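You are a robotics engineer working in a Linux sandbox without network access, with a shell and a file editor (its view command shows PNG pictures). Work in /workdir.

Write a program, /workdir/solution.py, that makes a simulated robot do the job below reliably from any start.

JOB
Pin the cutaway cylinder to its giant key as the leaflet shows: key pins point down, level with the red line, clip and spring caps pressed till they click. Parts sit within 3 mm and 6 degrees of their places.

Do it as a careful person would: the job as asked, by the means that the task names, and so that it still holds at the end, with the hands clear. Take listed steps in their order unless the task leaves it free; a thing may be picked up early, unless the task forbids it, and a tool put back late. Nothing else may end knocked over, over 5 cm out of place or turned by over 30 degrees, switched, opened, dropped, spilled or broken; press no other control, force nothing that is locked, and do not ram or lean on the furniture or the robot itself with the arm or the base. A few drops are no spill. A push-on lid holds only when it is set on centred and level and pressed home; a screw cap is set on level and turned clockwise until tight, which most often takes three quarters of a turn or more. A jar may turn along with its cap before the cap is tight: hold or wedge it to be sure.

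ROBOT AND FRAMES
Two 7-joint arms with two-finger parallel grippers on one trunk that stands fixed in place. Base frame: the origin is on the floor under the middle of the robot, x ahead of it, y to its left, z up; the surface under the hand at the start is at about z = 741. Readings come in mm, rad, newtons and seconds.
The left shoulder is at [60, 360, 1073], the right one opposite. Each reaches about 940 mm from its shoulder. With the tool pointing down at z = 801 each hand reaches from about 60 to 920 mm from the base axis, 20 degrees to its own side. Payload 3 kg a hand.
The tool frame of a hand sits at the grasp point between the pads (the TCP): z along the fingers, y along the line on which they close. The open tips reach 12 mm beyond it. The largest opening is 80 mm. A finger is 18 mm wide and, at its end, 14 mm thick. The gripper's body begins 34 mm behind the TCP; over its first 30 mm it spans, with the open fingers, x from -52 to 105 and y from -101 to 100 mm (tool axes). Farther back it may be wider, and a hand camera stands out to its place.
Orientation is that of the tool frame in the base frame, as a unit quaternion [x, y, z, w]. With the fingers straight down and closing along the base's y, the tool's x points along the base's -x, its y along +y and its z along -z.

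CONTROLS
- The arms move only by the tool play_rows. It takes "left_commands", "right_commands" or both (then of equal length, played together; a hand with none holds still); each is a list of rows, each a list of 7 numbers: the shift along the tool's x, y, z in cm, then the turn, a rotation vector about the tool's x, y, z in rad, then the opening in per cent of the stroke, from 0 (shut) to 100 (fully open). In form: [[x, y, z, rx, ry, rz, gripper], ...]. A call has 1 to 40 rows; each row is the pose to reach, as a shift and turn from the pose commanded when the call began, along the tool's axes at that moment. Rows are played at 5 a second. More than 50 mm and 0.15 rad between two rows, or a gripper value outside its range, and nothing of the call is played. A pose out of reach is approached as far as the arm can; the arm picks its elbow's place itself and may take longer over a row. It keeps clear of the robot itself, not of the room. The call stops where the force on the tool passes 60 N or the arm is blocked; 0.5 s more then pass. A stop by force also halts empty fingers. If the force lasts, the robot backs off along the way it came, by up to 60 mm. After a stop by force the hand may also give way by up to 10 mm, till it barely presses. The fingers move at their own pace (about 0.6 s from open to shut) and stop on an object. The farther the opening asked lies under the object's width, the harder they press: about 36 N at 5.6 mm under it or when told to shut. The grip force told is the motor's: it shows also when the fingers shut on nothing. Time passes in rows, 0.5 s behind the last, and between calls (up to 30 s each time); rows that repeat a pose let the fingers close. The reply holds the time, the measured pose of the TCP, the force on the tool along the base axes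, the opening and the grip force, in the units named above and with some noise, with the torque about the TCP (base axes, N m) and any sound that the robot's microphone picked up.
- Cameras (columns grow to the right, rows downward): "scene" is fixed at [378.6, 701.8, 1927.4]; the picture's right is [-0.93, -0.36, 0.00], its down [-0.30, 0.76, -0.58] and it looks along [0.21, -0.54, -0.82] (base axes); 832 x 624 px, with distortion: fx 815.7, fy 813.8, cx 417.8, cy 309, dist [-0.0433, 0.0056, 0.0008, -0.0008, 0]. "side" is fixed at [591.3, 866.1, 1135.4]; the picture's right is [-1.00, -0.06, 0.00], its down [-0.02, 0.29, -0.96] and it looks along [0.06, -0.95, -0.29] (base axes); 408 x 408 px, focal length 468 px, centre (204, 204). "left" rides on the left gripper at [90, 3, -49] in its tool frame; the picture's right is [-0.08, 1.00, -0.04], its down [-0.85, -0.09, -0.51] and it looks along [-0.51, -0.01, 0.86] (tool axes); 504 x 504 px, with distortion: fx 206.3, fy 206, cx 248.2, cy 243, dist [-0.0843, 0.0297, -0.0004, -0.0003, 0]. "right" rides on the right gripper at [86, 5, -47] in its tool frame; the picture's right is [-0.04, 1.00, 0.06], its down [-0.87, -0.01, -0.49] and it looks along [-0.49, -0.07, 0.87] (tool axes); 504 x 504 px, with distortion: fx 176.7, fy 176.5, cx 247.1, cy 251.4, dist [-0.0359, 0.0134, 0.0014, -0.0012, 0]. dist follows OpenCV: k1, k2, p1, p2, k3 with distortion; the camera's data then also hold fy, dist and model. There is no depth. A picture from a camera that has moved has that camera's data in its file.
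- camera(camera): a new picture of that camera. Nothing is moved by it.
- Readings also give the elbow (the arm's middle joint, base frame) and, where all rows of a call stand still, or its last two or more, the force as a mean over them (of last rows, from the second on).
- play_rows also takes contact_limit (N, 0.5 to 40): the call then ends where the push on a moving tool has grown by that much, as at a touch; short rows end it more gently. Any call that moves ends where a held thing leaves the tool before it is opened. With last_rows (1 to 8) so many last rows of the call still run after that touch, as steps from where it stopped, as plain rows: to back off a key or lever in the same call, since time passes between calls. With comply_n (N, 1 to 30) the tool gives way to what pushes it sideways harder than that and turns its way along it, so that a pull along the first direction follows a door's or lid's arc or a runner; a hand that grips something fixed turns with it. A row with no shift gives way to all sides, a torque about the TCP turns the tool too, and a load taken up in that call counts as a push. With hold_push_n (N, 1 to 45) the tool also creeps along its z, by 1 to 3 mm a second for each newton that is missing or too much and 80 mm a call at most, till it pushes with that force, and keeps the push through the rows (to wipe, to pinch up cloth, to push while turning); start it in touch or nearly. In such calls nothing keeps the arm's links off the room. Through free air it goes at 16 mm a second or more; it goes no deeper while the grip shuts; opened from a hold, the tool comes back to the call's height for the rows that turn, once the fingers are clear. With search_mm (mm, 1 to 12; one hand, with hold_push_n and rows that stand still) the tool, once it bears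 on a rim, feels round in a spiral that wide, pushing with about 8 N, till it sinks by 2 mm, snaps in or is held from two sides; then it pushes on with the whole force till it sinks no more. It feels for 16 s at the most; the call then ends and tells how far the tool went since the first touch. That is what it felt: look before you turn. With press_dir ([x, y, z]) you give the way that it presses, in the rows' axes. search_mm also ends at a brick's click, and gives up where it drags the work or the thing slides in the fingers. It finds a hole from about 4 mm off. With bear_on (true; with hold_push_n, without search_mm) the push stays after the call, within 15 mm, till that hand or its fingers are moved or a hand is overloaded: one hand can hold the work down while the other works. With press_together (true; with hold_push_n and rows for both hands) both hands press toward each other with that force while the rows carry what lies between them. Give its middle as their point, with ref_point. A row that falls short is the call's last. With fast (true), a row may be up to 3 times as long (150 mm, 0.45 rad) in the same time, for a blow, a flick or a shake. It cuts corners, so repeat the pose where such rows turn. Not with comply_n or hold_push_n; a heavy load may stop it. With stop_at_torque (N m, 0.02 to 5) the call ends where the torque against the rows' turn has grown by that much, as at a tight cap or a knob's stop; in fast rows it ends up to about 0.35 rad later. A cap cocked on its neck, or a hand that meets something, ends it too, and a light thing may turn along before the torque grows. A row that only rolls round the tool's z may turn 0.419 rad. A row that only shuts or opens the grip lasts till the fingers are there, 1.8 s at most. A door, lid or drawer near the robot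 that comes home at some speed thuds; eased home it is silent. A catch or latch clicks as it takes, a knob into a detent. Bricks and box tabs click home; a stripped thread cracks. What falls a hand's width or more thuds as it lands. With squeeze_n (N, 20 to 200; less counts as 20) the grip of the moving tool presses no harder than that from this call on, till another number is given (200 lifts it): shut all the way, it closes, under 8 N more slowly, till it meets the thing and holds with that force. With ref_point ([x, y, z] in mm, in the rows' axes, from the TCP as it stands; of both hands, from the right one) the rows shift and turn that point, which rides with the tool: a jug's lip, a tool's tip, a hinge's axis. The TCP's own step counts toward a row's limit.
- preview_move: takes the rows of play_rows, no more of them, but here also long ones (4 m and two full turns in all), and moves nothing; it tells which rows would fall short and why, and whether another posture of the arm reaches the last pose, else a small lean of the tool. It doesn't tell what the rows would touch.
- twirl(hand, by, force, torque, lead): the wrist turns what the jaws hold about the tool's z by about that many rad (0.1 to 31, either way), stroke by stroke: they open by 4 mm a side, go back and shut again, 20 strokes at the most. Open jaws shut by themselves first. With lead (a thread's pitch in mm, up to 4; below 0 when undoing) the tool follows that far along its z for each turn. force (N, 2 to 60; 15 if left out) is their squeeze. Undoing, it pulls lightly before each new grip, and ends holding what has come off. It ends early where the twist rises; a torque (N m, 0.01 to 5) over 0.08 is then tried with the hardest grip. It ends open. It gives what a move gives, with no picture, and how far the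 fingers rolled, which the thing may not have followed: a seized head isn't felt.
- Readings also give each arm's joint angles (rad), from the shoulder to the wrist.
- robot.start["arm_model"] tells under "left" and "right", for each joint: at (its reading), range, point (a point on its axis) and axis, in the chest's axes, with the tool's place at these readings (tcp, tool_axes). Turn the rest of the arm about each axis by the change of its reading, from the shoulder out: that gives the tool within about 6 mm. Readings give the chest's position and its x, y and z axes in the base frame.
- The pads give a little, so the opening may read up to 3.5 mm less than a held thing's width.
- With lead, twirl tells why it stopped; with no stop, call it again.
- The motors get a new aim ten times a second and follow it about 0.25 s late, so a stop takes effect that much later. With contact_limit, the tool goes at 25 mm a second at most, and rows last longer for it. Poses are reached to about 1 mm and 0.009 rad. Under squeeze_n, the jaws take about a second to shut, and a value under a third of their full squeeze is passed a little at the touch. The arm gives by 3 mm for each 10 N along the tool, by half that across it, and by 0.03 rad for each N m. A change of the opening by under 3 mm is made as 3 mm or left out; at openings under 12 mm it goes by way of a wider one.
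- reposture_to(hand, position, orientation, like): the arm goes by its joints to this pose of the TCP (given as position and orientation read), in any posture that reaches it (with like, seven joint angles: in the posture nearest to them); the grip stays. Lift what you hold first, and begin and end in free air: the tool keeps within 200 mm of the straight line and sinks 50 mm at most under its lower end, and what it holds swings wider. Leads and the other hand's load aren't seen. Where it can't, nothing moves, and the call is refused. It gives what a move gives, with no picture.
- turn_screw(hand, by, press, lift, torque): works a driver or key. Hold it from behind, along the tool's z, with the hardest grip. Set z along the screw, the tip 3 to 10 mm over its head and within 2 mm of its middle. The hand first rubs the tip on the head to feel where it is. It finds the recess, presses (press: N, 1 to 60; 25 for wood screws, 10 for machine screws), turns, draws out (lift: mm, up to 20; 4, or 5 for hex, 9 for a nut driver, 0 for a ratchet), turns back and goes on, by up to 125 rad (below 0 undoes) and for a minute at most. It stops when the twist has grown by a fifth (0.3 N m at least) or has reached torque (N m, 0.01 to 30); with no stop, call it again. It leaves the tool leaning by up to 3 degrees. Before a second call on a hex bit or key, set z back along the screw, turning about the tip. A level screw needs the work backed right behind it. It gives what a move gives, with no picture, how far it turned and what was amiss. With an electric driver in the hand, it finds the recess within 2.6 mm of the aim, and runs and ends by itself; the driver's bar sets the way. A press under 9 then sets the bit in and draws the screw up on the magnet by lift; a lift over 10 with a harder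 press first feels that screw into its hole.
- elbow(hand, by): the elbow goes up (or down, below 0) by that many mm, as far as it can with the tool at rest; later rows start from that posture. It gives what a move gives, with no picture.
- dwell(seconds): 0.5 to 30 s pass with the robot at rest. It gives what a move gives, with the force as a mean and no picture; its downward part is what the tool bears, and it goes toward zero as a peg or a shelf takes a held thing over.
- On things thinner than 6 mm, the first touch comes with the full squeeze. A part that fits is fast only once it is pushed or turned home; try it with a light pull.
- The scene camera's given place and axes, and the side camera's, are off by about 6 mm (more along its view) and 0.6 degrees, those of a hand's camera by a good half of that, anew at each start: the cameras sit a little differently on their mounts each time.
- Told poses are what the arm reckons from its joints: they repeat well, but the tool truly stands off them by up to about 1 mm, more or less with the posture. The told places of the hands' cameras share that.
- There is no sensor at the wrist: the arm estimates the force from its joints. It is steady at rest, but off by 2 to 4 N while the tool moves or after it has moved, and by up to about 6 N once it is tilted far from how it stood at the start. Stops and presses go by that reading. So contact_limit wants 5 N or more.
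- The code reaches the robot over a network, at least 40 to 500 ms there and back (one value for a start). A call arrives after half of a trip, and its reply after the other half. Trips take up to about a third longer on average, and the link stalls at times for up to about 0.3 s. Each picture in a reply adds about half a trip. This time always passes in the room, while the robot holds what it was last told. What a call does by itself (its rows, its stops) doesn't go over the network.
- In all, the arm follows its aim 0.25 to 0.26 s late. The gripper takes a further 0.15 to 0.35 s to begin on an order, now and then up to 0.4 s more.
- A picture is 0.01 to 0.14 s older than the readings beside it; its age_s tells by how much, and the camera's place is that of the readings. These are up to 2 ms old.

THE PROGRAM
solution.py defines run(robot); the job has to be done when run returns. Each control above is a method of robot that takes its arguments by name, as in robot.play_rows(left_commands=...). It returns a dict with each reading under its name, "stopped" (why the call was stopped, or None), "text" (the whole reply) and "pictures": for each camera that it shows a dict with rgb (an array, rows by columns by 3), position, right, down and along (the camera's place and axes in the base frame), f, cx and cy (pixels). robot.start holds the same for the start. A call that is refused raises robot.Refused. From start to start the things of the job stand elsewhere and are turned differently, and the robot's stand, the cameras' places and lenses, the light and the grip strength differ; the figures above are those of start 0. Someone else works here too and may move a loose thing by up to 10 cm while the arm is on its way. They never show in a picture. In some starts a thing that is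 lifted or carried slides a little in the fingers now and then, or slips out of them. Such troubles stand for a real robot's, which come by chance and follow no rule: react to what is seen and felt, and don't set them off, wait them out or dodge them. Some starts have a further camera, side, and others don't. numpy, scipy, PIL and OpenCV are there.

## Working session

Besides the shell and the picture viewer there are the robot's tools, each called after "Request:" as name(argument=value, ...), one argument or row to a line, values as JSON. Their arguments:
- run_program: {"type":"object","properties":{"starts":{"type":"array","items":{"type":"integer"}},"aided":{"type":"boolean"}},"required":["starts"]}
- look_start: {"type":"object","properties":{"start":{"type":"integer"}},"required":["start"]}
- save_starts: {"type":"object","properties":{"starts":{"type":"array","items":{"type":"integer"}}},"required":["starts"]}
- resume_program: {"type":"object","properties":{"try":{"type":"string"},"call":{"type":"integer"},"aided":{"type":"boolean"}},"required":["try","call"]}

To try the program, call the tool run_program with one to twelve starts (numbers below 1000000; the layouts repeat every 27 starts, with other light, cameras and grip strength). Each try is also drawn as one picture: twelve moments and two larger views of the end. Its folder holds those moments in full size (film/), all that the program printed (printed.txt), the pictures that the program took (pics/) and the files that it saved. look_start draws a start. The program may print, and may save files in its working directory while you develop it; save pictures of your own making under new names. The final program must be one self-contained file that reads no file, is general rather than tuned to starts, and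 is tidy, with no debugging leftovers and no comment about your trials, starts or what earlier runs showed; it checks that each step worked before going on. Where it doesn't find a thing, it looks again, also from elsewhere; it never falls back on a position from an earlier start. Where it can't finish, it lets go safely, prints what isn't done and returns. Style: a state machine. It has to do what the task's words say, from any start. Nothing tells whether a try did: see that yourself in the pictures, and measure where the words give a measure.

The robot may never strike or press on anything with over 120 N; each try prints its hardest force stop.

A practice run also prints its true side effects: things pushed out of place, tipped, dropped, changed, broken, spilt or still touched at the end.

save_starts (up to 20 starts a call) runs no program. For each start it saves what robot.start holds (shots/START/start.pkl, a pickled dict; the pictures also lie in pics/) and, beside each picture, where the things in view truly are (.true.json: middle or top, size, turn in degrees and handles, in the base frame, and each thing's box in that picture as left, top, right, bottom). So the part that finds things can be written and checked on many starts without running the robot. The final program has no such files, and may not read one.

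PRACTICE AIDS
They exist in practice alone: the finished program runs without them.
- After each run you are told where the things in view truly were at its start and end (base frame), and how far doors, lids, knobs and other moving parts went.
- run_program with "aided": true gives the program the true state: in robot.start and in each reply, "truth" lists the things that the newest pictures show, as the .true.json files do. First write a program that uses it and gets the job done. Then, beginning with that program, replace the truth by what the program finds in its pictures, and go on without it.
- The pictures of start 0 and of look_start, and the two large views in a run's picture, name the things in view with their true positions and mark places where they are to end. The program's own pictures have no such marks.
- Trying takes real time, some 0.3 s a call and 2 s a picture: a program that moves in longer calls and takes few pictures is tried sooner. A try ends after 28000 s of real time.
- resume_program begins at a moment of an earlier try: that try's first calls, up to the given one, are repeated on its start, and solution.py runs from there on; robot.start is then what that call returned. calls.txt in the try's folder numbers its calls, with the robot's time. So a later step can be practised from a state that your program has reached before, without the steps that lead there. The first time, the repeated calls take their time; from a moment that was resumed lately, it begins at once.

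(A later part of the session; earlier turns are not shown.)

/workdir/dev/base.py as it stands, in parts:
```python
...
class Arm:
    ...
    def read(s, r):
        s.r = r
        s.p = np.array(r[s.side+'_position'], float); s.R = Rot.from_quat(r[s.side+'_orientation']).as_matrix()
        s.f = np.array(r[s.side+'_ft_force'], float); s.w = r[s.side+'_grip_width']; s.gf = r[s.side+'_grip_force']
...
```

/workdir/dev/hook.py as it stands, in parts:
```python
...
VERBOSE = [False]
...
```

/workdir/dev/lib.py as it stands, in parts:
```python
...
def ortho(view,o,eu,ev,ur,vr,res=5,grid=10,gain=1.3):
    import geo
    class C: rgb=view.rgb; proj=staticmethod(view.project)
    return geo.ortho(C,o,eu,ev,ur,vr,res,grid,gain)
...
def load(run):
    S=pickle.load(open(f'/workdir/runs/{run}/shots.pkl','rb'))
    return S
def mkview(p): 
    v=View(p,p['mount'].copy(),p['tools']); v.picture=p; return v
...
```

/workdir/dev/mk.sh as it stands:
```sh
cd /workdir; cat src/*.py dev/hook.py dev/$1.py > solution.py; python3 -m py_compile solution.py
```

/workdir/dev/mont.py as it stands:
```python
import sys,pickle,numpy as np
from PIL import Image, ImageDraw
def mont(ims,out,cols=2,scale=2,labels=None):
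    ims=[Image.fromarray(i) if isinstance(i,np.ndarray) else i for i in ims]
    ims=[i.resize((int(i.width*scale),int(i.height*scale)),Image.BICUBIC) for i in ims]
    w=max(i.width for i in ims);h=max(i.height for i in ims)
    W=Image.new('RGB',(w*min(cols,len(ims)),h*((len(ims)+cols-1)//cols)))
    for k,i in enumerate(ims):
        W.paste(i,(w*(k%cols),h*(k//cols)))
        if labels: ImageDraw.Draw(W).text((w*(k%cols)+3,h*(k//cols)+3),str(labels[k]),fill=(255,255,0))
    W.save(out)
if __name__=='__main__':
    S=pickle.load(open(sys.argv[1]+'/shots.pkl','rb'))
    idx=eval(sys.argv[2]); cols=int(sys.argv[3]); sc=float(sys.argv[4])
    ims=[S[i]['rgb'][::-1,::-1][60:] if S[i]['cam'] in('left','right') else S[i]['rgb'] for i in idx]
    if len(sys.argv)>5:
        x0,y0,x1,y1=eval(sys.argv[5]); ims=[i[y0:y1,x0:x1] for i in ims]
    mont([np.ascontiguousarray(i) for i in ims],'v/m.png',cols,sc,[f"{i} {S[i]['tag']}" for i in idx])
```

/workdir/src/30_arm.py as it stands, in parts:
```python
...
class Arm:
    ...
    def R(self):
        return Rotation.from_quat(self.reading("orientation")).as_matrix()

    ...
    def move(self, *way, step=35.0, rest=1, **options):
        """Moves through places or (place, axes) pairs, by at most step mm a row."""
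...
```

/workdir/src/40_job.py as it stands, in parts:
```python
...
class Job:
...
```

View /workdir/v/m.png

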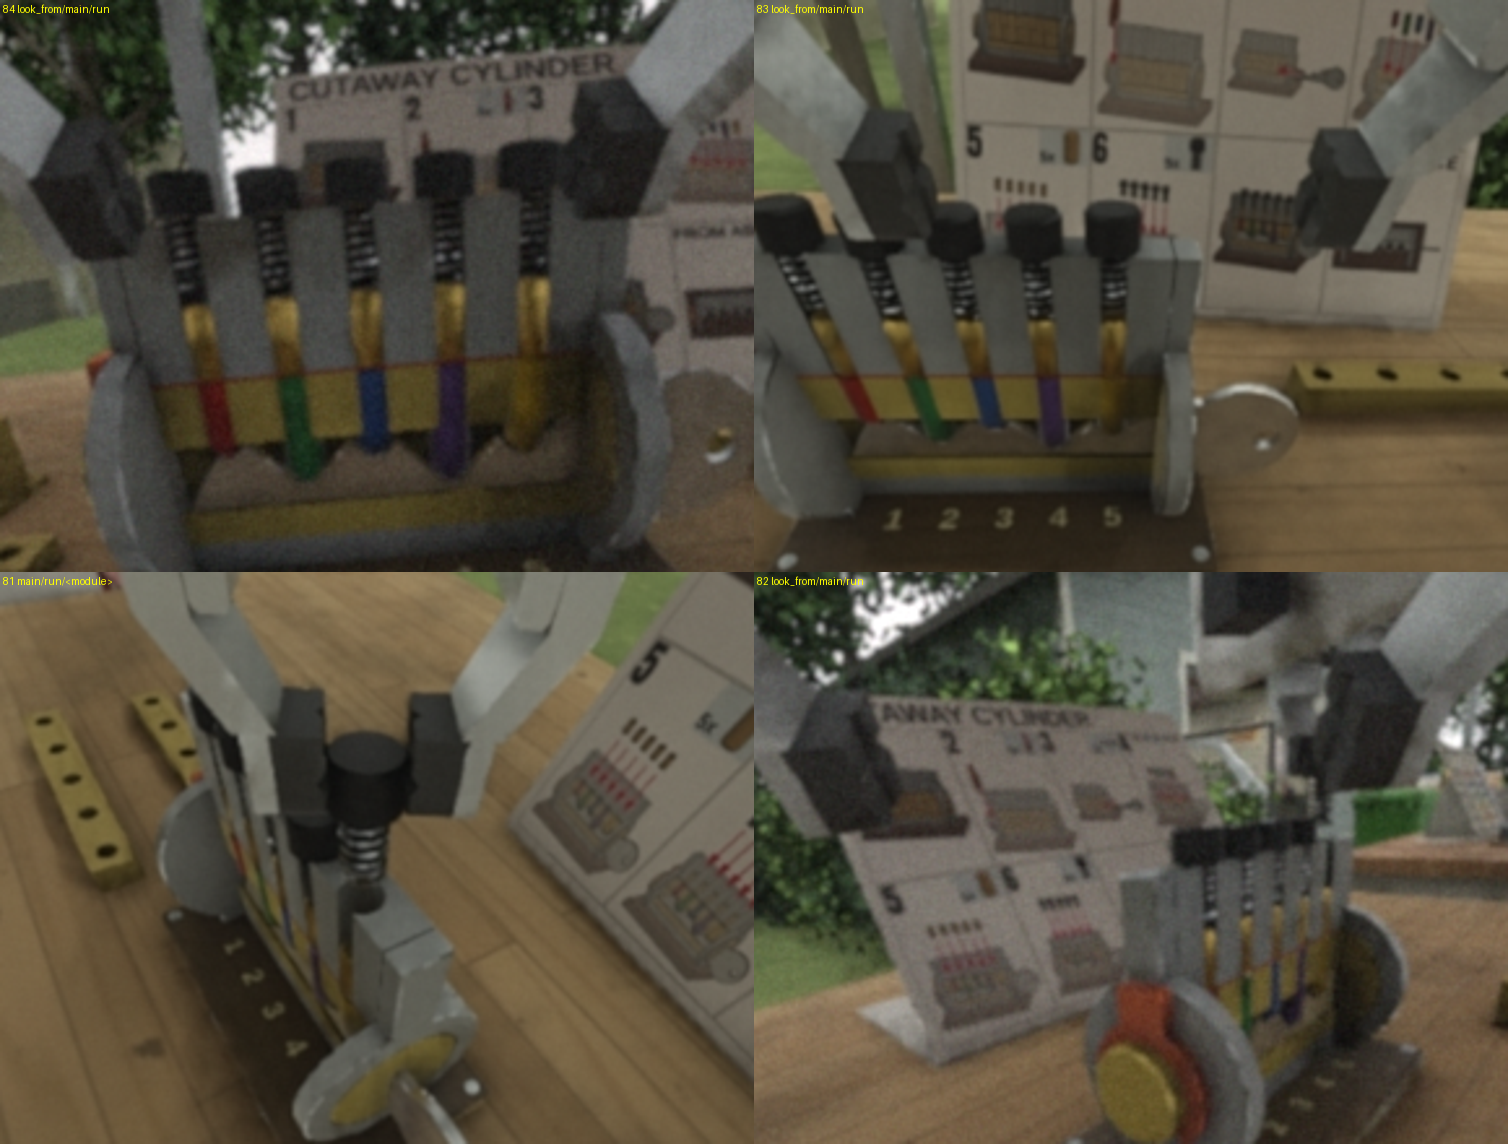

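```bash
cd /workdir && grep -n -E " 75[0-6]\." runs/009_start0/calls.txt | cut -c1-120; cat > dev/e6.py <<'EOF'
def main(robot):
    robot.start.setdefault('arm_model',{s:{'point':[[60,k*360,0]]} for s,k in(('left',1),('right',-1))})
    J=Job(robot);a=J.right;VERBOSE[0]=True;a.opening=0
    p=a.p.copy()
    a.move(p-Z*9,step=3)
    a.move(p-Z*30,step=1,touching=True)
    print(a.p-p)
    a.move(p,step=8)
EOF
sh dev/mk.sh e6
```

```text
446:446 750.1 s play_rows
447:447 752.7 s play_rows
448:448 754.6 s play_rows
449:449 756.0 s play_rows
```

Request:
resume_program(
  try="009_start0",
  call=447,
)

```text
start 0: the program ran to its end; ended at 761 s after 3 calls; force stops 0; side effects: the hand isn't clear of cy cap2; picture: runs/010_start0/film.png
truly, at the start (base frame, mm): giant key middle [660.0, -253.0, 776.0], turned -91.0 degrees; red key pin middle [693.0, 307.0, 758.0], turned -91.0 degrees; driver pin middle [826.0, -216.0, 756.0], turned -91.0 degrees; green key pin middle [694.0, 351.0, 763.0], turned -91.0 degrees; driver pin middle [775.0, 175.0, 756.0], turned -91.0 degrees; blue key pin middle [777.0, 262.0, 760.0], turned -91.0 degrees; driver pin middle [827.0, -173.0, 756.0], turned -91.0 degrees; purple key pin middle [692.0, 264.0, 765.0], turned -91.0 degrees; driver pin middle [776.0, 218.0, 756.0], turned -91.0 degrees; yellow key pin middle [824.0, -303.0, 762.0], turned -91.0 degrees; driver pin middle [825.0, -260.0, 756.0], turned -91.0 degrees; spring cap middle [690.0, 177.0, 761.0], turned -91.0 degrees; spring cap middle [779.0, 349.0, 761.0], turned -91.0 degrees; spring cap middle [778.0, 305.0, 761.0], turned -91.0 degrees; spring cap middle [691.0, 220.0, 761.0], turned -91.0 degrees; spring cap middle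 [823.0, -347.0, 761.0], turned -91.0 degrees
truly, at the end (base frame, mm): giant key middle [746.0, -19.0, 789.0], turned -91.0 degrees; red key pin middle [747.0, 64.0, 813.0], turned -72.0 degrees; driver pin middle [746.0, -10.0, 837.0], turned -81.0 degrees; green key pin middle [747.0, 38.0, 807.0], turned -106.0 degrees; driver pin middle [748.0, 63.0, 837.0], turned -47.0 degrees; blue key pin middle [747.0, 15.0, 811.0], turned -106.0 degrees; driver pin middle [745.0, -35.0, 837.0], turned -111.0 degrees; purple key pin middle [746.0, -10.0, 805.0], turned -103.0 degrees; driver pin middle [747.0, 39.0, 837.0], turned -103.0 degrees; yellow key pin middle [745.0, -35.0, 809.0], turned -85.0 degrees; driver pin middle [747.0, 14.0, 837.0], turned -78.0 degrees; spring cap middle [748.0, 63.0, 868.0], turned -152.0 degrees; spring cap middle [746.0, -10.0, 866.0], turned -151.0 degrees; spring cap middle [747.0, 14.0, 866.0], turned -151.0 degrees; spring cap middle [747.0, 39.0, 866.0], turned -144.0 degrees; spring cap middle [746.0, -35.0, 866.0], turned -31.0 degrees
```

```bash
cd /workdir && cat $(ls -d runs/* | tail -1)/log.txt | cut -c1-200
```

```text
  [754.3] r at [753.1 -36.3 901.1] err [0.2 0.  0. ] [-0.01  0.    0.11] f [ 0.4  0.1 -0.1] w 0.0 28.3 
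  [759.5] r at [753.9 -35.9 896.3] err [ 1.   0.4 16.2] [ 0.22 -0.    0.12] f [-4.7 -2.4 26.5] w 0.0 28.2 {'touching': True} heard: snap
[  1.    0.4 -13.8]
  [761.0] r at [753.4 -36.5 910.3] err [ 0.5 -0.2  0.2] [-0.    0.23  0.11] f [-0.2 -1.   0. ] w 0.0 28.2 
```

```bash
cd /workdir && cat > /tmp/t3.py <<'EOF'
exec(open('dev/lib.py').read())
S=load('009_start0')
ims=[]
for i in (81,65,41,61,57):
    v=mkview(S[i]);p,R,w=v.tools[S[i]['cam']];print(S[i]['tag'],w)
    ims.append(ortho(v,p,R[:,1],Z,(-15,15),(-45,8),res=10,grid=5,gain=1.8))
mont(ims,'v/m.png',5,1)
EOF
python3 /tmp/t3.py
```

```text
main/run/<module> 16.6
main/run/<module> 16.6
main/run/<module> 11.5
main/run/<module> 10.9
main/run/<module> 10.9
```

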